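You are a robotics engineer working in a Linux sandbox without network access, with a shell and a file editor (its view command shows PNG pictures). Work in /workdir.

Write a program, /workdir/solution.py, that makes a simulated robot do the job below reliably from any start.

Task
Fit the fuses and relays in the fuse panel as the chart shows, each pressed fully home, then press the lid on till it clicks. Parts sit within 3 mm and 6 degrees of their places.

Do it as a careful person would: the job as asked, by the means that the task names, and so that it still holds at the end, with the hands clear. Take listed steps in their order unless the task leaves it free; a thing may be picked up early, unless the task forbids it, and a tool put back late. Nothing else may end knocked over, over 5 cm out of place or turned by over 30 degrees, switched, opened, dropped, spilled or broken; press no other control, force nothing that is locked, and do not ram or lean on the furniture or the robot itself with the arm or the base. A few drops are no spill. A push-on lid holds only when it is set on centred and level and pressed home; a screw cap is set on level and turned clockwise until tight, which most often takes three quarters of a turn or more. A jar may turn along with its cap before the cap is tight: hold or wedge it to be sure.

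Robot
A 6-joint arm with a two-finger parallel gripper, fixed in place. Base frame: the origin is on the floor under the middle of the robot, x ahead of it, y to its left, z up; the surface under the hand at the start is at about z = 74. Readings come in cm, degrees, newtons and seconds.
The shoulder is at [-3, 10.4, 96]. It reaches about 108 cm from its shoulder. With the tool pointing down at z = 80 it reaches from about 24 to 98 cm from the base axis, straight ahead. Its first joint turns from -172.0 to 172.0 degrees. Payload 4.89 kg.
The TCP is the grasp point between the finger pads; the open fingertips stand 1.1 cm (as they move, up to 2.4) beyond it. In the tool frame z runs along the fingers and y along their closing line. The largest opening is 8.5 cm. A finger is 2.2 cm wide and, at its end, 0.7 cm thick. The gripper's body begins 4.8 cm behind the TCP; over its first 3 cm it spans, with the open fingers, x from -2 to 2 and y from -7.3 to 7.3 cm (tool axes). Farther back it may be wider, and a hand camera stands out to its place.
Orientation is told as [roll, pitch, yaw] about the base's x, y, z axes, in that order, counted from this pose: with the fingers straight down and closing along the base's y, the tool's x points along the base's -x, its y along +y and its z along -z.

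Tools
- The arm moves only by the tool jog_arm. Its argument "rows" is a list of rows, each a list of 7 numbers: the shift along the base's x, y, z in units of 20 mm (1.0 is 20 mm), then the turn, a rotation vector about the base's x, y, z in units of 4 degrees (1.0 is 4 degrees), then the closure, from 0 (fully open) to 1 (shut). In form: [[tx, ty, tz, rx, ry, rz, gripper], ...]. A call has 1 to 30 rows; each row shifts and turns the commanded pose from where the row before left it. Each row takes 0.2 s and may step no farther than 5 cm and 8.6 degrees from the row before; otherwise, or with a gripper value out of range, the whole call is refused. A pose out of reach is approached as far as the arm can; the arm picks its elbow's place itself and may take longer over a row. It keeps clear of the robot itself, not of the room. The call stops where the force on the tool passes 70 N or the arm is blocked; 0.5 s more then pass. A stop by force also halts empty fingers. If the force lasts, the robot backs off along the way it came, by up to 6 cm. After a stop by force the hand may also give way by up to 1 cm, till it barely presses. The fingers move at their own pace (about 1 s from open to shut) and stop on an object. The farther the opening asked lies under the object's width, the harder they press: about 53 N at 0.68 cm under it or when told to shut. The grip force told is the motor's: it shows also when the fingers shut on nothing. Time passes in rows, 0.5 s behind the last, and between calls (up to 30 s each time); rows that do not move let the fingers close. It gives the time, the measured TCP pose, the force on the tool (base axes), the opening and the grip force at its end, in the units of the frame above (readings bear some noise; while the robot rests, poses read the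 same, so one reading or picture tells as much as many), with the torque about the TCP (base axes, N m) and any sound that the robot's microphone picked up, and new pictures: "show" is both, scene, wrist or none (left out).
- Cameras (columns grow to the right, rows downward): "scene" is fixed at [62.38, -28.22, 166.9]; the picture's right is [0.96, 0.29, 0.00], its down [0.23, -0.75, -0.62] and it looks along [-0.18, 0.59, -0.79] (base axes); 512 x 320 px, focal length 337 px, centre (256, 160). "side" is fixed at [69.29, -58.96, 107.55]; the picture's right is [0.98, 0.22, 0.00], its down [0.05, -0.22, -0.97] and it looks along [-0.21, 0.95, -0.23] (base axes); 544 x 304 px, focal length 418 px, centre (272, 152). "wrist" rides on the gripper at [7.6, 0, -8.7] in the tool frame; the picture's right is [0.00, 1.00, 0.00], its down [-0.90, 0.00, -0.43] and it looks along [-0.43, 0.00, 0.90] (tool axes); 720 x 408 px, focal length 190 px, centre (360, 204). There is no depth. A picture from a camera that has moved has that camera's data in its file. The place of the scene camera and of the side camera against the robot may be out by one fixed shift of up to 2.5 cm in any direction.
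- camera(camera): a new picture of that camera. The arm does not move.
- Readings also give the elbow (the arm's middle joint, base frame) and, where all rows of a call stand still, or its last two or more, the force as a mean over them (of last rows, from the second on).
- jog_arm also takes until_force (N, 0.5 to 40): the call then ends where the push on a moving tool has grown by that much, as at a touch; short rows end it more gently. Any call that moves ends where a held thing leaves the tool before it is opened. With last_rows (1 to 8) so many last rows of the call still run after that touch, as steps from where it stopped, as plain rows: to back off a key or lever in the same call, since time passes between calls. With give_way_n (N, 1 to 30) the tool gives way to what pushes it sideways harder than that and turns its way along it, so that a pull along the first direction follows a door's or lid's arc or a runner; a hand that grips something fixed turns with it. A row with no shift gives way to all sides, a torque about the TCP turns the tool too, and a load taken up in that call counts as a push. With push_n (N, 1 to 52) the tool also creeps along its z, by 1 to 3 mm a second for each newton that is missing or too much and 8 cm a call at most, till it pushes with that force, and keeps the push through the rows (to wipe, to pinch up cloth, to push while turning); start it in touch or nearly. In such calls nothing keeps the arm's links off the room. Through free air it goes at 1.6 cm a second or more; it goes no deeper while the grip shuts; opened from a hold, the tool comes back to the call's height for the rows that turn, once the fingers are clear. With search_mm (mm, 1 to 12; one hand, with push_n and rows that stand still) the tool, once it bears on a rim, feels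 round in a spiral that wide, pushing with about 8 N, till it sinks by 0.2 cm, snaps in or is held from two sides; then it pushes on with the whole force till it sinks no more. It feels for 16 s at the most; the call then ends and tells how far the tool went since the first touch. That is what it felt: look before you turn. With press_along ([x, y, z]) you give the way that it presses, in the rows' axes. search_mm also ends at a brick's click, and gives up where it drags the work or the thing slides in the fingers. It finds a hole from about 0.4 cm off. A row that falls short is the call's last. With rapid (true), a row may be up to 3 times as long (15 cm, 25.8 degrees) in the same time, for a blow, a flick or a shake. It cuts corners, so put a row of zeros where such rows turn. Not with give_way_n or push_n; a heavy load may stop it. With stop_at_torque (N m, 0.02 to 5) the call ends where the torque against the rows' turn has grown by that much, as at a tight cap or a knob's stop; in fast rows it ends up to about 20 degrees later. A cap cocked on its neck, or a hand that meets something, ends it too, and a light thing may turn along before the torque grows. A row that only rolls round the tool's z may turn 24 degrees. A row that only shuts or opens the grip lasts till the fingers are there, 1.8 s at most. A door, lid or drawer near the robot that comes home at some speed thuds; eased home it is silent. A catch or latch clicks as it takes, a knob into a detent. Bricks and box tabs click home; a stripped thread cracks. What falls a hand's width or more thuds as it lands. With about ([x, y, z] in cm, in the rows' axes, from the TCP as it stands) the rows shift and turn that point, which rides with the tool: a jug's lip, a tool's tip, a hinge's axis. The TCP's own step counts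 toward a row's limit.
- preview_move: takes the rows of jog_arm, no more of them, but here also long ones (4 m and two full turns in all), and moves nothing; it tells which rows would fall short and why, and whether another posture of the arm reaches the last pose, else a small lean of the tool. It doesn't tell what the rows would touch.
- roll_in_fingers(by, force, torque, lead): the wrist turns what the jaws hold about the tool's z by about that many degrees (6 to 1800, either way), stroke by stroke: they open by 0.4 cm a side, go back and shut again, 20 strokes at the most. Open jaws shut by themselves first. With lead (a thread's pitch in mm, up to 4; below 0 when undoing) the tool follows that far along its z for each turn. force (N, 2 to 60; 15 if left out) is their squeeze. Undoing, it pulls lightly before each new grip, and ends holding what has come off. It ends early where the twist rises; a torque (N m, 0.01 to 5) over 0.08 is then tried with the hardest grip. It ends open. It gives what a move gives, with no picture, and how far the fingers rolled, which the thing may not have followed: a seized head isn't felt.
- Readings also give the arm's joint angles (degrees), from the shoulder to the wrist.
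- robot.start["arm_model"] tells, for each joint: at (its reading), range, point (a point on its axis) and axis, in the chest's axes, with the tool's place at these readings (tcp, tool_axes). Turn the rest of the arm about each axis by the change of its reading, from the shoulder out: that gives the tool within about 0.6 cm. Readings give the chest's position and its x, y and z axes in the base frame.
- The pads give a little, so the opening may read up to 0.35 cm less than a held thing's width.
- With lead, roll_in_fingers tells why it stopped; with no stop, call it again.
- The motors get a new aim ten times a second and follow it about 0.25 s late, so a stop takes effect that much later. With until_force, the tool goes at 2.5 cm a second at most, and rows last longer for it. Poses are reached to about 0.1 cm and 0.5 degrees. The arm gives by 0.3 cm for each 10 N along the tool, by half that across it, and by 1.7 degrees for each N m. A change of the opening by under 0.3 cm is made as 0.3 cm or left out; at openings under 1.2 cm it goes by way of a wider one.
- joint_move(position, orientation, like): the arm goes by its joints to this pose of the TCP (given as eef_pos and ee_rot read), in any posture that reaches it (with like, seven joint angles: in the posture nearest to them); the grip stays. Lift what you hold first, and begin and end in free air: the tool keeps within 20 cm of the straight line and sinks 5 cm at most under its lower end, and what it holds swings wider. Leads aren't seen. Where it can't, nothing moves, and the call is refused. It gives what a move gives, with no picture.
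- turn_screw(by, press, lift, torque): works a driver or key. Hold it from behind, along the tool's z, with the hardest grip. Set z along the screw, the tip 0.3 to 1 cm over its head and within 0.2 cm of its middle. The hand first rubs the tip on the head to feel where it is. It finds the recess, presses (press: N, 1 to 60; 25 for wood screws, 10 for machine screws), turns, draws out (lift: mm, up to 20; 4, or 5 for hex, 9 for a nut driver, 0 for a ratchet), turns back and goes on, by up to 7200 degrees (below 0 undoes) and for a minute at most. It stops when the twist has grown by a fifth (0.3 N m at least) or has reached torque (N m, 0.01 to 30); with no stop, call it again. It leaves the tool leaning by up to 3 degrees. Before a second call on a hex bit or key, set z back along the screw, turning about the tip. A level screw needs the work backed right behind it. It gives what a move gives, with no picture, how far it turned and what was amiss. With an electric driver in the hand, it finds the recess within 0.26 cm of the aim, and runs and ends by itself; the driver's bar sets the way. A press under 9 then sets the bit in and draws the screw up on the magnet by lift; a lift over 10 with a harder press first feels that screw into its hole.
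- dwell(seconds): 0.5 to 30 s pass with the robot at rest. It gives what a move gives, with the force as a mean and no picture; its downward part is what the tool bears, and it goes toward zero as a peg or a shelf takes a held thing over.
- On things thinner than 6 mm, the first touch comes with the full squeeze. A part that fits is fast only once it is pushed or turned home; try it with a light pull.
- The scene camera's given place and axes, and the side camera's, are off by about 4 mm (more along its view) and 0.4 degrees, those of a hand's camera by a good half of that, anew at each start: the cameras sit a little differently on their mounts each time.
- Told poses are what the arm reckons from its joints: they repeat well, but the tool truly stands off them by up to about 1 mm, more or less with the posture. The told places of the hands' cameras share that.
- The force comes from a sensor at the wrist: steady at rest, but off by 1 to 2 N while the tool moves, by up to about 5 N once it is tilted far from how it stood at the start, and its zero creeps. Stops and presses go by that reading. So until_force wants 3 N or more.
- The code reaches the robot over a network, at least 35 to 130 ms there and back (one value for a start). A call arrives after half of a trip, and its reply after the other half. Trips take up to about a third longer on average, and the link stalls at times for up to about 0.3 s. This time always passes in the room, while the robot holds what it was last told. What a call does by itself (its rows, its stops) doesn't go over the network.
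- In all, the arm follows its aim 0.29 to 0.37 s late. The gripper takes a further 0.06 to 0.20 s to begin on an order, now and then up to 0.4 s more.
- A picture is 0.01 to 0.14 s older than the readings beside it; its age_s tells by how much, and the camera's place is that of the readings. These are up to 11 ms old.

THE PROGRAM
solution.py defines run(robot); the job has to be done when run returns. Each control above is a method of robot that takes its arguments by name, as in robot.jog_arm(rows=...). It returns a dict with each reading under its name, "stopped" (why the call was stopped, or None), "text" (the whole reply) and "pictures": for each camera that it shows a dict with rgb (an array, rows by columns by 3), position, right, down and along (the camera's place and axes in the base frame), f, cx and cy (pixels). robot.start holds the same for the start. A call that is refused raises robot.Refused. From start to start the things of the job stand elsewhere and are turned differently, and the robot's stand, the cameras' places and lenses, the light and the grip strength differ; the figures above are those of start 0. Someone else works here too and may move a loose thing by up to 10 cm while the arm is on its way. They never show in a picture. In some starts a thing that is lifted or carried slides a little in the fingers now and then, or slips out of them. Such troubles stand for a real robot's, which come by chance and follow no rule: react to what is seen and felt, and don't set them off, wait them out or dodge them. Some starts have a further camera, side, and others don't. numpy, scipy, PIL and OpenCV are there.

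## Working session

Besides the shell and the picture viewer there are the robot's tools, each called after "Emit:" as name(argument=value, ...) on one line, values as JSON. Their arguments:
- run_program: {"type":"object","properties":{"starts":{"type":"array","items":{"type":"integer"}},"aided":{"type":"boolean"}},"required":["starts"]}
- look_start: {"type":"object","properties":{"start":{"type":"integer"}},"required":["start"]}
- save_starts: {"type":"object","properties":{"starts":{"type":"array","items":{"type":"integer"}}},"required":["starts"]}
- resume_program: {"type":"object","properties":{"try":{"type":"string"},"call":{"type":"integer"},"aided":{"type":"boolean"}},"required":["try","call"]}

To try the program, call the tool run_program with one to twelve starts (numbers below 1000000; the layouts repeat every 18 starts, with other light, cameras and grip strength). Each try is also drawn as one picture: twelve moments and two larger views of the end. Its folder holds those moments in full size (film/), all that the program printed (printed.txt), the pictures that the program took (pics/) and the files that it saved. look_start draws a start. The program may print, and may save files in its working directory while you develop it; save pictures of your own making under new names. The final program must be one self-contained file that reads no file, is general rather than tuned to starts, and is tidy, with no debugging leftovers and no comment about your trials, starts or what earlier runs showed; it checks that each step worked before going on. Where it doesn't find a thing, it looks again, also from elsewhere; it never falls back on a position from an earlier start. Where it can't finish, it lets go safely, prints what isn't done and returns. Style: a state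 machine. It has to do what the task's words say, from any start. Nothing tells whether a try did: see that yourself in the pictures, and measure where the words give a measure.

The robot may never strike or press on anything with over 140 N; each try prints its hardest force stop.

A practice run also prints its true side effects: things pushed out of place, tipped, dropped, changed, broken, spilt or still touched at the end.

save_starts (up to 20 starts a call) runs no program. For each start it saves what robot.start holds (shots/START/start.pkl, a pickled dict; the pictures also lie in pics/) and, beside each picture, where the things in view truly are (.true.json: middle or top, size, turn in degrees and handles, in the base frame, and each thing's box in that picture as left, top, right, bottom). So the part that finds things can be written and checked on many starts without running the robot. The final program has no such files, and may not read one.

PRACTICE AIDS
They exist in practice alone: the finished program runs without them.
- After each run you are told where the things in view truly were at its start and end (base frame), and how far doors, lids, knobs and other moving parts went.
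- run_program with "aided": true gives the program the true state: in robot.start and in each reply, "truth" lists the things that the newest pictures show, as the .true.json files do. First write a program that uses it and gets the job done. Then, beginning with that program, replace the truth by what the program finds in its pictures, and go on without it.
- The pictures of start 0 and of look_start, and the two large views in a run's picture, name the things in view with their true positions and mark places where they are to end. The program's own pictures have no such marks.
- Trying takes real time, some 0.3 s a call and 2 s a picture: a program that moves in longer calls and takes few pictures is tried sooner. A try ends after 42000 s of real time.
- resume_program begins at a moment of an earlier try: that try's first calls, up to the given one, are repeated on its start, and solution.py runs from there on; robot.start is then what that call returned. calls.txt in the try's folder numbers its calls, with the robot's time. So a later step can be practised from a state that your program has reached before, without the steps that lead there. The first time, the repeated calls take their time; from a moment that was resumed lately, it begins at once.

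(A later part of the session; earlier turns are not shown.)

View /workdir/v/s0_scene.png

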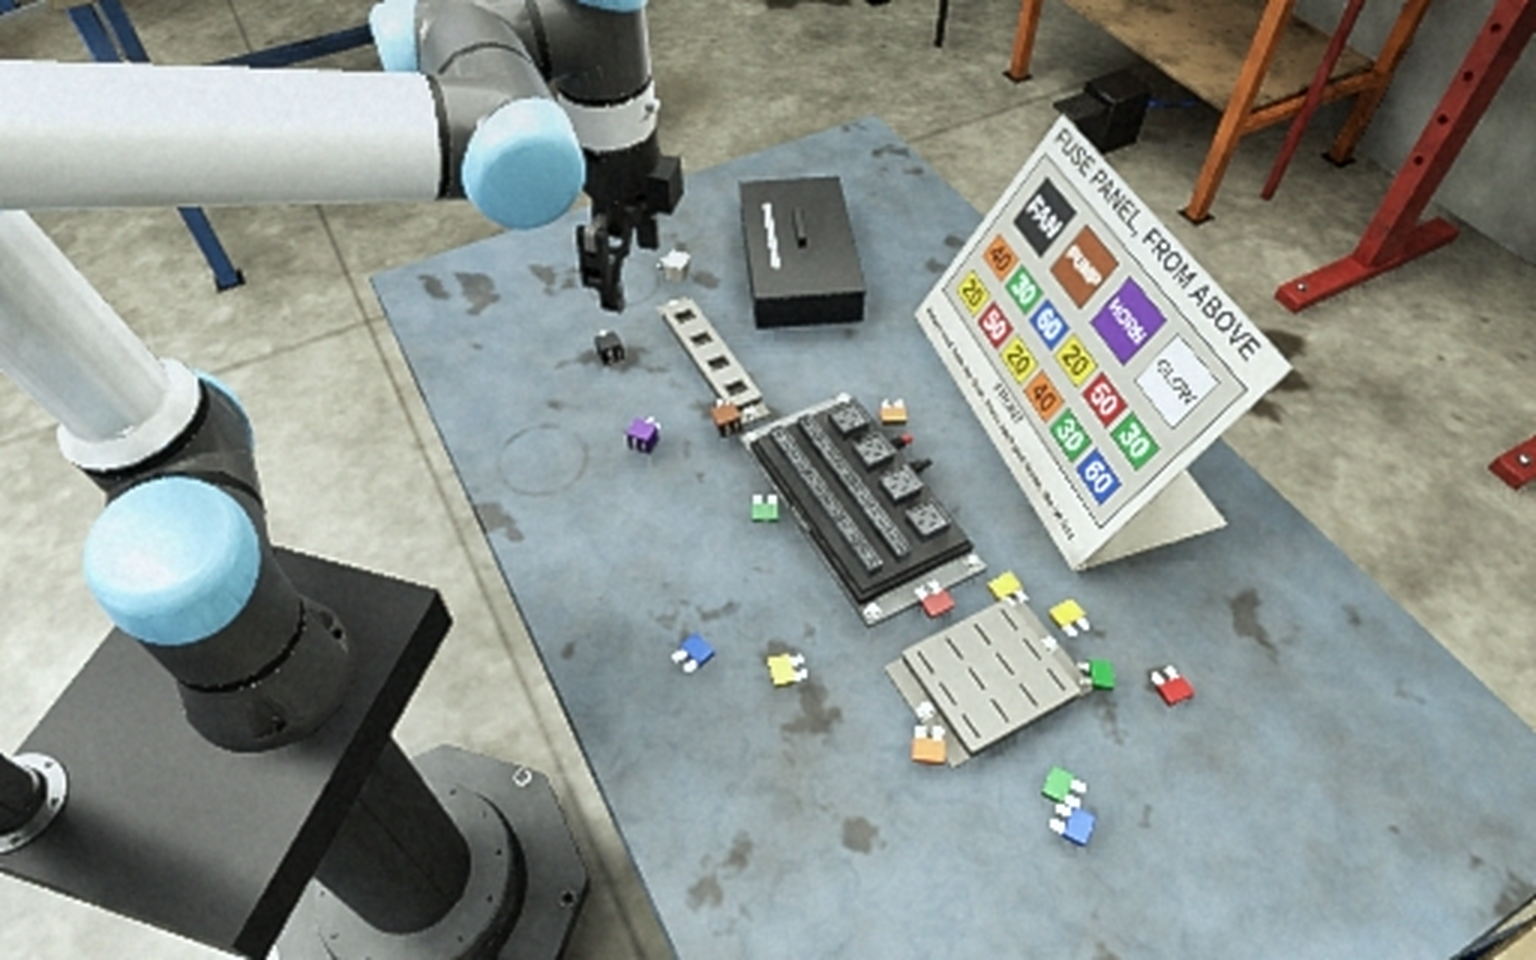

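View /workdir/v/scenes0.png

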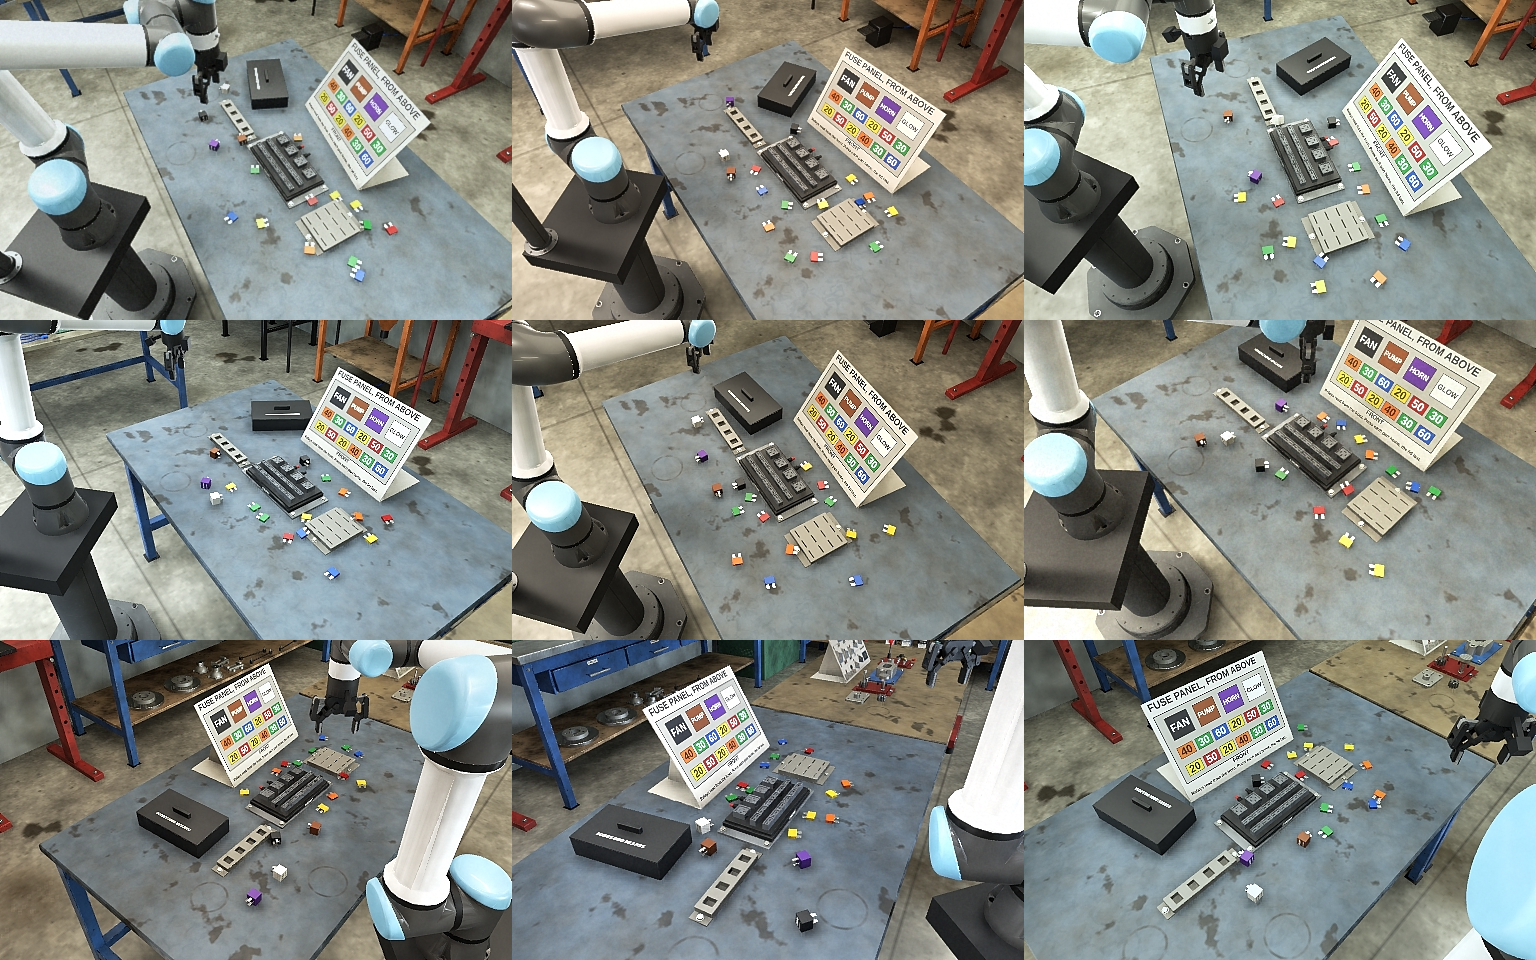

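View /workdir/v/scenes1.png

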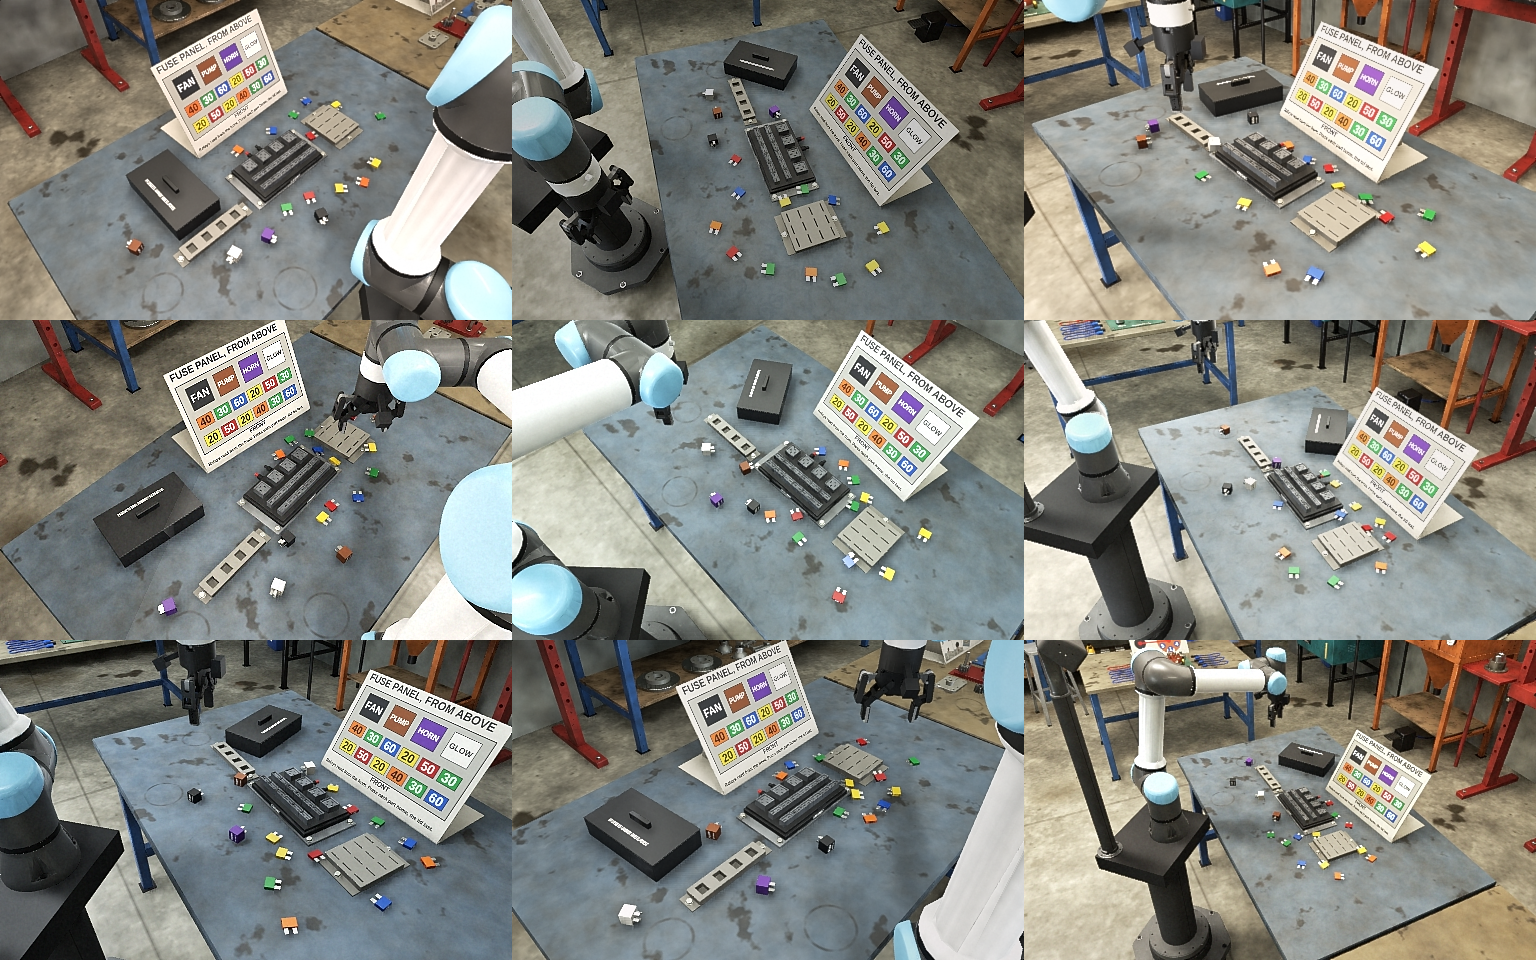

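```bash
cd /workdir; python3 -c "
import json,pickle
for i in range(18):
    s=pickle.load(open(f'shots/{i}/start.pkl','rb'))
    d=json.load(open(f'shots/{i}/pics/000_scene.true.json'))
    print(i,s['eef_pos'],s['ee_rot'],s['joint angles'],s['chest position'],list(s['pictures']), [ (k,v['rgb'].shape,v['f']) for k,v in s['pictures'].items()])
    print('   ',len(d['things']),[(t['name'][:2]+t['name'].split()[1][0],t['centre'],t['tilt']) for t in d['things']])
    print('   ',[k for k in d if k not in ('things','time_s')])
"
```

```text
0 [29.66, 38.16, 103.55] [0.0, 0.1, 0.1] [40.8, -6.6, 0.0, 112.1, 105.4, 90.0, 40.8] [-0.01, 0.0, 96.01] ['scene', 'wrist', 'side'] [('scene', (320, 512, 3), 336.9), ('wrist', (408, 720, 3), 190.2), ('side', (304, 544, 3), 417.6)]
    16 [('blr', [17.3, 53.8, 75.4], 90), ('brr', [35.3, 46.4, 75.7], 91), ('pur', [26.9, 41.4, 75.4], 90), ('whr', [20.1, 70.4, 75.4], 90), ('orf', [54.1, 53.8, 74.4], 90), ('grf', [80.8, 25.1, 74.7], 97), ('blf', [41.7, 16.0, 74.4], 90), ('yef', [51.4, 17.0, 74.4], 90), ('ref', [88.2, 26.2, 74.4], 90), ('grf', [43.4, 35.6, 74.4], 90), ('yef', [77.8, 30.9, 74.4], 90), ('ref', [63.8, 29.1, 74.8], 101), ('yef', [71.2, 32.5, 74.5], 90), ('orf', [66.4, 13.2, 74.7], 95), ('grf', [79.2, 12.6, 74.4], 90), ('blf', [80.2, 9.6, 74.4], 90)]
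    []
1 [20.7, 49.09, 103.41] [0.0, 0.0, 0.0] [58.2, 2.4, 0.0, 103.7, 106.1, 90.0, 58.2] [-0.0, 0.01, 95.99] ['scene', 'wrist', 'side'] [('scene', (320, 512, 3), 439.6), ('wrist', (408, 720, 3), 190.2), ('side', (304, 544, 3), 417.6)]
    16 [('blr', [52.8, 47.2, 75.4], 90), ('brr', [35.4, 21.7, 75.4], 90), ('pur', [25.5, 55.7, 75.7], 101), ('whr', [30.5, 29.6, 75.4], 90), ('orf', [81.0, 22.5, 74.4], 90), ('grf', [60.3, -3.3, 74.4], 90), ('blf', [78.4, 19.3, 74.8], 91), ('yef', [87.8, 18.3, 74.4], 90), ('ref', [67.5, -2.0, 74.4], 90), ('grf', [84.0, 5.2, 74.4], 90), ('yef', [66.5, 16.9, 74.7], 100), ('ref', [42.7, 25.8, 74.4], 90), ('yef', [74.8, 28.8, 74.4], 90), ('orf', [51.6, 5.3, 74.4], 90), ('grf', [55.8, 14.0, 74.4], 90), ('blf', [46.6, 18.2, 74.4], 90)]
    []
2 [35.36, 31.95, 108.18] [0.0, 0.0, 0.0] [29.4, -10.2, 0.0, 108.2, 98.0, 89.9, 29.4] [0.02, -0.0, 96.01] ['scene', 'wrist', 'side'] [('scene', (320, 512, 3), 369.6), ('wrist', (408, 720, 3), 190.2), ('side', (304, 544, 3), 407.9)]
    16 [('blr', [60.1, 59.9, 75.4], 90), ('brr', [27.4, 46.9, 75.4], 90), ('pur', [46.0, 30.0, 75.4], 90), ('whr', [43.6, 51.9, 76.1], 34), ('orf', [77.0, 40.1, 74.4], 90), ('grf', [71.9, 46.5, 74.4], 90), ('blf', [91.7, 28.7, 74.4], 90), ('yef', [64.0, 16.0, 74.4], 90), ('ref', [62.3, 53.1, 74.4], 90), ('grf', [60.2, 10.9, 74.4], 90), ('yef', [45.3, 22.2, 74.4], 90), ('ref', [55.7, 26.0, 74.4], 90), ('yef', [75.5, 8.2, 74.4], 90), ('orf', [88.5, 16.5, 74.4], 90), ('grf', [84.8, 32.7, 74.4], 90), ('blf', [73.6, 14.9, 74.7], 94)]
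    []
3 [26.97, 51.39, 103.44] [0.1, -0.1, 0.0] [53.8, 8.2, 0.0, 97.3, 105.6, 90.0, 53.9] [0.01, 0.0, 95.99] ['scene', 'wrist', 'side'] [('scene', (320, 512, 3), 439.6), ('wrist', (408, 720, 3), 190.2), ('side', (304, 544, 3), 417.6)]
    16 [('blr', [73.3, 45.8, 75.4], 90), ('brr', [40.8, 44.3, 75.4], 90), ('pur', [41.7, 28.1, 75.4], 90), ('whr', [47.1, 21.1, 75.4], 90), ('orf', [91.7, 21.5, 74.8], 104), ('grf', [62.9, 16.2, 74.4], 90), ('blf', [85.2, -1.8, 74.4], 90), ('yef', [76.3, 18.0, 74.4], 90), ('ref', [101.3, 22.2, 74.4], 90), ('grf', [81.1, 39.1, 74.4], 90), ('yef', [95.7, 13.4, 74.4], 90), ('ref', [71.8, 8.8, 74.4], 90), ('yef', [50.4, 28.0, 74.4], 90), ('orf', [87.7, 32.5, 74.4], 90), ('grf', [59.4, 20.3, 74.4], 90), ('blf', [76.1, 11.6, 74.9], 104)]
    []
4 [24.37, 57.6, 103.17] [0.0, 0.0, 0.0] [59.5, 15.0, 0.0, 89.4, 104.3, 90.0, 59.5] [0.0, -0.01, 96.0] ['scene', 'wrist', 'side'] [('scene', (320, 512, 3), 439.6), ('wrist', (408, 720, 3), 190.2), ('side', (304, 544, 3), 397.5)]
    16 [('blr', [42.1, 34.1, 75.4], 90), ('brr', [36.3, 30.0, 75.4], 90), ('pur', [26.4, 41.7, 75.4], 90), ('whr', [19.8, 57.0, 75.4], 90), ('orf', [64.1, 15.9, 74.9], 103), ('grf', [44.6, 25.0, 74.4], 90), ('blf', [60.3, 4.6, 74.4], 90), ('yef', [61.4, 47.9, 74.4], 90), ('ref', [52.8, 25.1, 74.4], 90), ('grf', [47.0, 30.8, 74.4], 90), ('yef', [80.1, 26.1, 74.7], 84), ('ref', [68.6, 41.5, 74.4], 90), ('yef', [91.1, 30.4, 74.4], 90), ('orf', [49.2, 9.1, 74.4], 90), ('grf', [72.1, 36.0, 74.4], 90), ('blf', [83.7, 11.3, 74.4], 90)]
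    []
5 [56.72, 29.55, 102.24] [0.0, -0.1, 0.1] [17.0, 12.9, 0.0, 93.4, 106.3, 90.0, 16.9] [0.0, -0.0, 96.01] ['scene', 'wrist', 'side'] [('scene', (320, 512, 3), 378.0), ('wrist', (408, 720, 3), 190.2), ('side', (304, 544, 3), 417.6)]
    16 [('blr', [45.8, 19.5, 75.4], 90), ('brr', [27.0, 27.6, 75.4], 90), ('pur', [50.6, 42.8, 75.4], 90), ('whr', [35.1, 29.3, 75.4], 90), ('orf', [77.3, 25.1, 74.4], 90), ('grf', [82.8, 19.4, 74.4], 90), ('blf', [87.5, 14.6, 74.4], 90), ('yef', [68.7, -2.1, 74.4], 90), ('ref', [61.8, 5.3, 74.4], 90), ('grf', [51.6, 17.4, 74.4], 90), ('yef', [74.6, 31.1, 74.4], 90), ('ref', [69.3, 13.0, 75.1], 112), ('yef', [75.2, -9.8, 74.4], 90), ('orf', [63.6, 39.5, 74.4], 90), ('grf', [92.7, 12.7, 74.4], 90), ('blf', [68.9, 36.5, 74.4], 90)]
    []
6 [53.33, 17.11, 106.79] [0.0, 0.1, 0.1] [4.5, 0.1, 0.0, 100.9, 100.9, 90.0, 4.4] [0.01, -0.0, 95.99] ['scene', 'wrist', 'side'] [('scene', (320, 512, 3), 439.6), ('wrist', (408, 720, 3), 190.2), ('side', (304, 544, 3), 417.6)]
    16 [('blr', [46.1, 33.1, 75.4], 90), ('brr', [50.1, 21.2, 75.4], 90), ('pur', [25.5, 41.6, 75.4], 90), ('whr', [33.7, 34.1, 75.4], 90), ('orf', [65.9, 11.9, 74.4], 90), ('grf', [92.6, 12.5, 74.8], 102), ('blf', [102.2, 6.7, 74.4], 90), ('yef', [70.7, 40.4, 74.4], 90), ('ref', [85.3, 24.2, 74.4], 90), ('grf', [93.9, -0.6, 74.4], 90), ('yef', [59.6, 16.6, 74.4], 90), ('ref', [75.5, 5.8, 74.8], 90), ('yef', [71.2, 0.3, 74.4], 90), ('orf', [80.9, 28.5, 74.4], 90), ('grf', [85.9, 19.8, 74.4], 90), ('blf', [89.0, -4.1, 74.4], 90)]
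    []
7 [54.92, -11.7, 107.74] [0.0, 0.0, 0.0] [-28.9, -0.2, 0.0, 99.9, 99.7, 90.0, -28.9] [-0.01, 0.01, 95.99] ['scene', 'wrist', 'side'] [('scene', (320, 512, 3), 403.6), ('wrist', (408, 720, 3), 190.2), ('side', (304, 544, 3), 417.6)]
    16 [('blr', [21.8, 36.9, 75.4], 90), ('brr', [48.6, 51.7, 75.4], 90), ('pur', [37.9, 31.7, 75.4], 90), ('whr', [57.7, 50.6, 75.4], 90), ('orf', [51.1, 17.5, 74.4], 90), ('grf', [69.3, 41.0, 74.4], 90), ('blf', [84.2, 26.1, 74.4], 90), ('yef', [48.3, 29.3, 74.4], 90), ('ref', [73.8, 36.6, 74.4], 90), ('grf', [88.7, 21.0, 74.4], 90), ('yef', [54.4, 23.0, 74.4], 90), ('ref', [88.9, 9.1, 74.4], 90), ('yef', [62.2, 12.2, 74.4], 90), ('orf', [65.6, 5.6, 74.4], 90), ('grf', [71.2, 34.9, 74.4], 90), ('blf', [98.4, 15.2, 74.4], 90)]
    []
8 [55.68, -6.24, 107.85] [0.1, 0.1, 0.0] [-22.7, -0.5, 0.0, 99.9, 99.3, 90.0, -22.7] [0.02, -0.01, 96.0] ['scene', 'wrist', 'side'] [('scene', (320, 512, 3), 383.5), ('wrist', (408, 720, 3), 190.2), ('side', (304, 544, 3), 417.6)]
    16 [('blr', [81.5, 39.5, 75.4], 90), ('brr', [59.9, 26.5, 75.4], 90), ('pur', [54.0, 42.2, 75.4], 90), ('whr', [44.1, 39.7, 75.4], 90), ('orf', [88.7, 5.5, 74.4], 90), ('grf', [108.1, 24.6, 74.4], 90), ('blf', [80.2, 12.2, 74.5], 90), ('yef', [94.1, 29.0, 74.4], 90), ('ref', [89.2, 36.8, 74.4], 90), ('grf', [62.4, 20.7, 74.4], 90), ('yef', [97.7, 23.3, 74.5], 90), ('ref', [84.1, 26.1, 74.4], 90), ('yef', [97.9, 9.6, 74.4], 90), ('orf', [75.6, 3.6, 74.4], 90), ('grf', [71.0, 19.6, 74.4], 90), ('blf', [72.4, 5.3, 74.4], 90)]
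    []
9 [54.37, -15.63, 98.99] [0.0, -0.1, 0.0] [-33.2, 3.9, 0.0, 109.0, 113.0, 90.0, -33.2] [-0.03, 0.01, 95.99] ['scene', 'wrist', 'side'] [('scene', (320, 512, 3), 374.1), ('wrist', (408, 720, 3), 190.2), ('side', (304, 544, 3), 341.6)]
    16 [('blr', [35.4, 20.6, 75.4], 90), ('brr', [24.9, 69.1, 75.4], 90), ('pur', [29.0, 34.6, 75.4], 90), ('whr', [23.3, 43.5, 75.4], 90), ('orf', [48.1, 7.9, 74.4], 90), ('grf', [76.1, -1.7, 74.4], 90), ('blf', [67.7, 34.7, 74.4], 90), ('yef', [55.6, 3.4, 74.4], 90), ('ref', [42.0, 23.4, 74.4], 90), ('grf', [75.7, 27.1, 74.4], 90), ('yef', [45.6, 14.2, 74.4], 90), ('ref', [66.1, 21.5, 74.4], 90), ('yef', [80.3, 12.1, 74.4], 90), ('orf', [58.6, 45.2, 74.4], 90), ('grf', [37.9, 29.9, 74.4], 90), ('blf', [82.7, 22.9, 74.4], 90)]
    []
10 [52.05, -14.21, 102.8] [0.0, 0.0, 0.0] [-33.3, -1.6, 0.0, 108.7, 107.1, 90.0, -33.3] [-0.0, 0.01, 95.99] ['scene', 'wrist', 'side'] [('scene', (320, 512, 3), 359.0), ('wrist', (408, 720, 3), 190.2), ('side', (304, 544, 3), 417.6)]
    16 [('blr', [45.4, 28.1, 75.4], 90), ('brr', [39.9, 39.6, 75.4], 90), ('pur', [57.9, 48.2, 75.4], 90), ('whr', [32.7, 45.3, 75.4], 90), ('orf', [61.5, 2.7, 74.4], 90), ('grf', [97.2, 4.4, 74.4], 90), ('blf', [61.9, 15.2, 74.4], 90), ('yef', [104.3, 11.4, 74.4], 90), ('ref', [69.9, -1.4, 74.4], 90), ('grf', [78.5, 24.4, 75.2], 90), ('yef', [75.1, 19.0, 74.8], 100), ('ref', [55.1, 25.1, 74.4], 90), ('yef', [102.9, 23.1, 74.4], 90), ('orf', [90.4, 2.6, 74.4], 90), ('grf', [79.8, -1.0, 74.4], 90), ('blf', [88.2, 25.5, 74.6], 81)]
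    []
11 [52.37, 20.01, 100.83] [0.0, 0.0, 0.0] [7.9, 2.5, 0.0, 107.5, 110.0, 90.0, 7.9] [-0.01, 0.01, 95.99] ['scene', 'wrist', 'side'] [('scene', (320, 512, 3), 429.7), ('wrist', (408, 720, 3), 190.2), ('side', (304, 544, 3), 415.3)]
    16 [('blr', [61.1, 56.8, 75.4], 90), ('brr', [32.7, 41.3, 75.4], 90), ('pur', [32.3, 49.3, 75.4], 90), ('whr', [52.7, 39.5, 76.0], 16), ('orf', [71.6, -0.3, 74.4], 90), ('grf', [52.1, 27.8, 74.4], 90), ('blf', [78.6, 36.5, 74.4], 90), ('yef', [85.5, 26.3, 74.5], 78), ('ref', [84.2, 33.2, 74.4], 90), ('grf', [105.1, 17.3, 74.4], 90), ('yef', [102.5, 6.3, 74.4], 90), ('ref', [95.6, 15.9, 74.5], 90), ('yef', [63.6, 17.8, 74.4], 90), ('orf', [72.2, 43.1, 74.4], 90), ('grf', [92.1, 21.3, 74.7], 94), ('blf', [79.9, -1.8, 74.4], 90)]
    []
12 [54.82, 11.75, 102.91] [0.0, -0.1, 0.0] [-1.9, 1.2, 0.0, 105.8, 107.0, 90.0, -1.9] [0.0, -0.02, 96.01] ['scene', 'wrist', 'side'] [('scene', (320, 512, 3), 406.9), ('wrist', (408, 720, 3), 190.2), ('side', (304, 544, 3), 417.6)]
    16 [('blr', [42.5, 28.5, 75.4], 90), ('brr', [38.1, 14.9, 75.4], 90), ('pur', [26.6, 57.6, 75.4], 90), ('whr', [29.6, 32.0, 75.4], 90), ('orf', [85.5, -4.8, 74.4], 90), ('grf', [63.9, 1.4, 74.4], 90), ('blf', [72.2, 15.8, 75.0], 98), ('yef', [48.8, 17.7, 74.4], 90), ('ref', [87.7, 2.8, 74.4], 90), ('grf', [80.4, 17.5, 74.8], 90), ('yef', [73.0, -0.1, 74.8], 96), ('ref', [53.2, 14.8, 74.4], 90), ('yef', [67.9, 12.1, 75.1], 111), ('orf', [71.9, 28.0, 74.4], 90), ('grf', [77.5, 23.5, 74.4], 90), ('blf', [55.7, 7.2, 74.4], 90)]
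    []
13 [23.46, 43.46, 105.23] [0.1, 0.0, 0.1] [51.5, -4.5, 0.0, 107.7, 103.3, 90.0, 51.4] [-0.01, 0.01, 96.0] ['scene', 'wrist', 'side'] [('scene', (320, 512, 3), 376.5), ('wrist', (408, 720, 3), 190.2), ('side', (304, 544, 3), 417.6)]
    16 [('blr', [41.8, 33.8, 75.4], 90), ('brr', [39.5, 47.0, 75.4], 90), ('pur', [31.1, 35.7, 75.4], 90), ('whr', [27.0, 53.5, 75.4], 90), ('orf', [47.1, 30.9, 74.4], 90), ('grf', [55.3, 24.4, 74.4], 90), ('blf', [68.6, 18.5, 74.9], 107), ('yef', [75.1, 37.7, 74.4], 90), ('ref', [65.1, 9.4, 74.4], 90), ('grf', [70.6, 35.1, 74.7], 100), ('yef', [89.5, 26.4, 74.4], 90), ('ref', [54.4, 31.9, 74.4], 90), ('yef', [77.7, 15.4, 74.4], 90), ('orf', [69.2, 49.2, 74.4], 90), ('grf', [71.7, 43.9, 74.4], 90), ('blf', [62.2, 54.5, 74.4], 90)]
    []
14 [26.73, 35.75, 107.81] [0.0, 0.0, 0.0] [41.0, -13.3, 0.0, 111.1, 97.9, 90.0, 41.0] [-0.01, -0.01, 96.02] ['scene', 'wrist', 'side'] [('scene', (320, 512, 3), 439.6), ('wrist', (408, 720, 3), 190.2), ('side', (304, 544, 3), 417.6)]
    16 [('blr', [39.6, 15.2, 75.4], 90), ('brr', [24.7, 47.9, 75.4], 90), ('pur', [50.5, 34.1, 75.6], 87), ('whr', [45.4, 20.4, 75.4], 90), ('orf', [91.5, -1.5, 74.4], 90), ('grf', [67.6, 34.7, 74.4], 90), ('blf', [76.9, 14.4, 75.2], 90), ('yef', [89.0, 15.7, 74.4], 90), ('ref', [92.2, 10.6, 74.4], 90), ('grf', [69.7, -10.3, 74.4], 90), ('yef', [72.7, 30.3, 74.4], 90), ('ref', [86.1, 11.6, 74.9], 91), ('yef', [80.6, 21.2, 74.4], 90), ('orf', [64.8, -4.7, 74.4], 90), ('grf', [80.9, -10.0, 74.4], 90), ('blf', [57.4, 13.9, 74.4], 90)]
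    []
15 [31.36, 31.13, 102.48] [0.0, 0.0, 0.0] [31.3, -13.5, 0.0, 119.2, 105.7, 90.0, 31.3] [-0.0, -0.0, 95.99] ['scene', 'wrist', 'side'] [('scene', (320, 512, 3), 408.6), ('wrist', (408, 720, 3), 190.2), ('side', (304, 544, 3), 417.6)]
    16 [('blr', [25.9, 35.3, 75.4], 90), ('brr', [35.7, 45.7, 75.4], 90), ('pur', [41.1, 23.4, 75.4], 90), ('whr', [53.2, 55.5, 75.4], 90), ('orf', [57.7, 1.2, 74.4], 90), ('grf', [39.8, 34.2, 74.4], 90), ('blf', [74.5, 11.5, 74.4], 90), ('yef', [49.7, 25.0, 74.4], 90), ('ref', [60.4, 20.9, 74.8], 101), ('grf', [73.4, 36.5, 74.4], 90), ('yef', [61.4, 49.0, 74.4], 90), ('ref', [66.7, 40.5, 74.4], 90), ('yef', [53.0, 20.0, 74.4], 90), ('orf', [85.4, 25.5, 74.4], 90), ('grf', [52.3, 10.8, 74.4], 90), ('blf', [80.6, 30.9, 74.4], 90)]
    []
16 [54.62, 12.72, 105.5] [0.1, 0.0, 0.1] [-0.8, 0.3, 0.0, 102.7, 103.0, 89.9, -0.9] [-0.01, 0.02, 95.98] ['scene', 'wrist', 'side'] [('scene', (320, 512, 3), 439.6), ('wrist', (408, 720, 3), 190.2), ('side', (304, 544, 3), 379.0)]
    16 [('blr', [48.6, 23.5, 75.4], 90), ('brr', [53.3, 49.5, 75.4], 90), ('pur', [36.3, 37.4, 75.4], 90), ('whr', [29.3, 64.2, 75.4], 90), ('orf', [58.2, 11.0, 74.4], 90), ('grf', [59.9, 17.8, 74.4], 90), ('blf', [62.5, 6.5, 74.4], 90), ('yef', [66.8, 12.5, 74.8], 81), ('ref', [74.9, 5.0, 74.9], 106), ('grf', [82.1, -6.4, 74.4], 90), ('yef', [68.5, 2.3, 74.4], 90), ('ref', [93.0, 6.1, 74.4], 90), ('yef', [71.7, 14.5, 74.7], 100), ('orf', [75.9, 32.8, 74.4], 90), ('grf', [84.0, 20.8, 74.8], 90), ('blf', [81.0, 29.2, 74.4], 90)]
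    []
17 [30.49, 53.1, 105.45] [0.0, -0.1, 0.1] [52.0, 11.6, 0.0, 90.2, 101.9, 90.0, 51.9] [0.0, 0.0, 96.0] ['scene', 'wrist', 'side'] [('scene', (320, 512, 3), 439.6), ('wrist', (408, 720, 3), 190.2), ('side', (304, 544, 3), 417.6)]
    16 [('blr', [12.4, 44.0, 75.4], 90), ('brr', [40.1, 26.4, 75.4], 90), ('pur', [12.6, 61.4, 75.4], 90), ('whr', [28.2, 37.6, 75.4], 90), ('orf', [81.4, 16.8, 74.4], 90), ('grf', [63.1, 36.7, 74.4], 90), ('blf', [57.9, 4.7, 74.4], 90), ('yef', [77.1, 19.8, 74.9], 104), ('ref', [58.1, 44.3, 74.4], 90), ('grf', [48.6, 13.9, 74.4], 90), ('yef', [58.8, 21.9, 74.4], 90), ('ref', [69.5, 32.8, 74.4], 90), ('yef', [65.6, 7.5, 74.8], 99), ('orf', [72.5, 3.8, 74.4], 90), ('grf', [41.4, 16.5, 74.4], 90), ('blf', [52.2, 19.1, 74.4], 90)]
    []
```

Emit:
look_start(start=7)

```text
clock: 0.0
eef_pos: [54.92, -11.7, 107.74]
ee_rot: [0.0, 0.0, 0.0]
contact_force: [0.0, 0.0, 0.0]
torque: [0.0, 0.0, 0.0]
finger_gap: 8.52
grasp_force: 0.1
joint angles: [-28.9, -0.2, 0.0, 99.9, 99.7, 90.0, -28.9]
elbow: [6.22, 0.71, 138.5]
chest position: [-0.01, 0.01, 95.99]
chest axes: [[1.0, 0.0002, 0.0], [-0.0002, 1.0, 0.0], [0.0, 0.0, 1.0]]
pictures: runs/002_start7/pics/000_scene.png, runs/002_start7/pics/000_wrist.png, runs/002_start7/pics/000_side.png
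```

View /workdir/runs/002_start7/pics/000_scene.png

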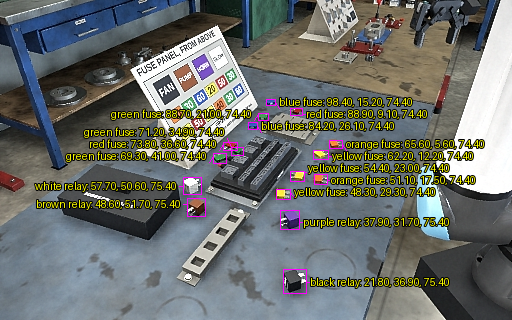

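```bash
cd /workdir; python3 -c "
from PIL import Image
for n in ['wrist','side']:
  for part in range(2):
    w,h=Image.open(f'shots/0/pics/000_{n}.png').size
    W=Image.new('RGB',(w*3,h*3))
    for i in range(9):
        W.paste(Image.open(f'shots/{part*9+i}/pics/000_{n}.png'),((i%3)*w,(i//3)*h))
    W.save(f'v/{n}s{part}.png')
"
```

```text
(no output)
```

View /workdir/v/wrists0.png

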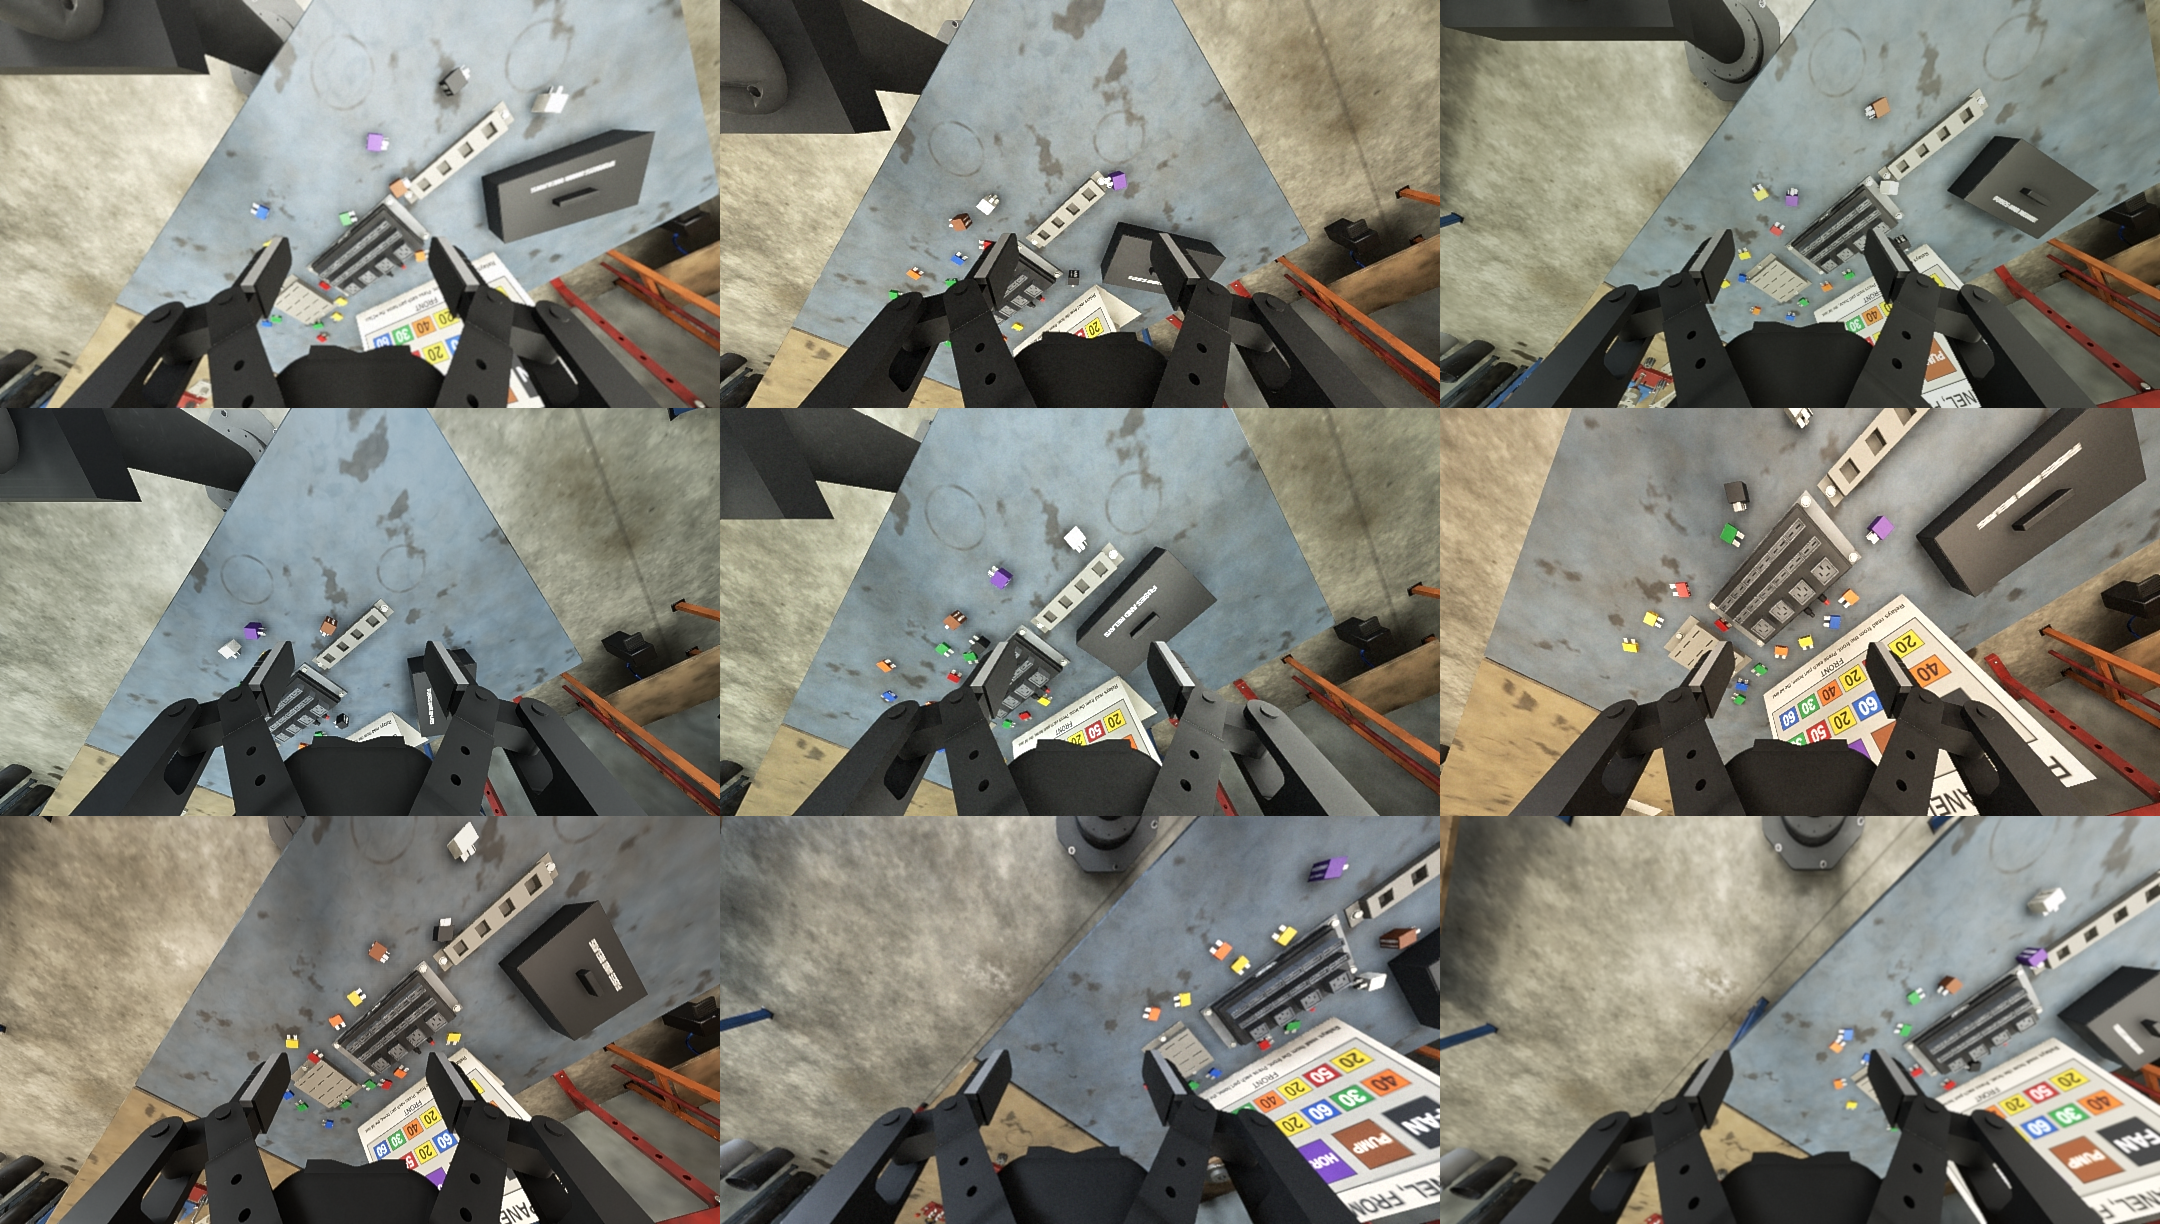

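```bash
cd /workdir; mkdir -p dev; cat > dev/base.py <<'EOF'
import numpy as np, pickle
from scipy.spatial.transform import Rotation as Rot
R0 = np.diag([-1., 1., -1.])
def R_of(rpy): return Rot.from_euler('xyz', rpy, degrees=True).as_matrix() @ R0
def rpy_of(R): return Rot.from_matrix(R @ R0.T).as_euler('xyz', degrees=True)
def rot(axis, deg): 
    a=np.asarray(axis,float); return Rot.from_rotvec(a/np.linalg.norm(a)*np.radians(deg)).as_matrix()
def cam_R(c): return np.array([c['right'],c['down'],c['along']],float).T
def project(c,P):
    q=(np.asarray(P,float)-c['position'])@cam_R(c)
    return q[...,:2]/q[...,2:]*c['f']+[c['cx'],c['cy']]
def to_plane(c,uv,z):
    uv=np.asarray(uv,float)
    d=np.concatenate([(uv-[c['cx'],c['cy']])/c['f'],np.ones(uv.shape[:-1]+(1,))],-1)@cam_R(c).T
    return c['position']+d*((z-c['position'][2])/d[...,2:])
class Arm:
    def __init__(s,robot):
        s.r=robot; s.last=robot.start; s.p=np.array(robot.start['eef_pos'],float); s.R=R_of(robot.start['ee_rot']); s.g=0.; s.log=[]
    def rows(s,p,R,g,step=4.,turn=8.):
        dp=np.asarray(p,float)-s.p; w=Rot.from_matrix(R@s.R.T).as_rotvec(degrees=True)
        n=int(max(1,np.ceil(np.linalg.norm(dp)/step),np.ceil(np.linalg.norm(w)/turn)))
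        return [[*(dp/n/2),*(w/n/4),g]]*n
    def go(s,p=None,R=None,g=None,step=4.,turn=8.,hold=0,show=None,**kw):
        p=s.p if p is None else np.asarray(p,float); R=s.R if R is None else R; g=s.g if g is None else g
        rows=s.rows(p,R,g,step,turn)+[[0,0,0,0,0,0,g]]*hold
        while rows:
            k=dict(kw)
            if len(rows)<=30 and show: k['show']=show
            o=s.r.jog_arm(rows=[[float(x) for x in r] for r in rows[:30]],**k); rows=rows[30:]
            if o['stopped']: break
        s.last=o; s.g=g
        if o['stopped']: s.p=np.array(o['eef_pos']); s.R=R_of(o['ee_rot']); print('STOP',o['text'])
        else: s.p=p; s.R=R
        s.log.append(o)
        return o
    def pic(s,name='wrist'):
        o=s.r.camera(camera=name); s.log.append(o); return o
    def save(s,name='log.pkl'):
        pickle.dump([s.r.start]+s.log,open(name,'wb'))
EOF
python3 - <<'EOF'
import sys; sys.path.insert(0,'dev')
from base import *
s=pickle.load(open('shots/0/start.pkl','rb'))
c=s['pictures']['scene']
for n,uv,z in [('panel',(865,500),77),('fuse rack',(990,680),75.5),('relay rack',(712,352),75.5),('lid',(800,230),80),('chartBL',(916,316),74),('chartBR',(1078,568),74),('chartback',(1226,522),74)]:
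    print(n,to_plane(c,np.array(uv)/3,z))
EOF
```

```text
panel [52.90731313 39.95240973 77.        ]
fuse rack [69.93215514 22.83847866 75.5       ]
relay rack [28.46696112 58.4851223  75.5       ]
lid [33.97127882 79.8996349  80.        ]
chartBL [51.8708153 74.3516137 74.       ]
chartBR [77.08982026 39.93972193 74.        ]
chartback [92.44452117 51.11106629 74.        ]
```

```bash
cd /workdir; cat > dev/ex1.py <<'EOF'
def run(robot):
    a=Arm(robot)
    print({k:v for k,v in robot.start.items() if k not in('pictures',)})
    def look(target,h,yaw,pitch):
        # camera h above target, straight over it shifted so that target is in the clear part of the view
        R=R_of([0,pitch,yaw])
        d=R@np.array([-0.43,0,0.9])*1.0+R@np.array([0.9,0,0.43])*0.25
        d/=np.linalg.norm(d)
        cam=np.array(target)-d*h
        p=cam-R@np.array([7.6,0,-8.7])
        print('tcp',p)
        top=max(p[2],a.p[2],90)
        a.go([a.p[0],a.p[1],top]); a.go([p[0],p[1],top],R)
        o=a.go(p,R,hold=3,show='wrist')
        print(o['text'])
    look([52.9,40,77],25,37,12)
    look([52.9,40,77],14,37,12)
    look([50,47,77],13,37,0)
    look([57,37,77],13,37,0)
    look([70,22.8,75.5],13,37,10)
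    look([28.5,58.5,75.5],14,37,10)
    look([26.9,41.4,75.4],13,37,0)
    look([17.3,53.8,75.4],13,60,0)
    look([51.4,17,74.4],12,20,0)
    look([34,80,80],20,60,10)
    a.go([45,35,100],R_of([0,0,37]))
    a.go([50,38,98],R_of([0,-40,37]),hold=3,show='both')
    a.go([42,28,84],R_of([0,-30,37]),hold=3,show='both')
    a.save()
EOF
cat dev/base.py dev/ex1.py > solution.py
```

```text
(no output)
```

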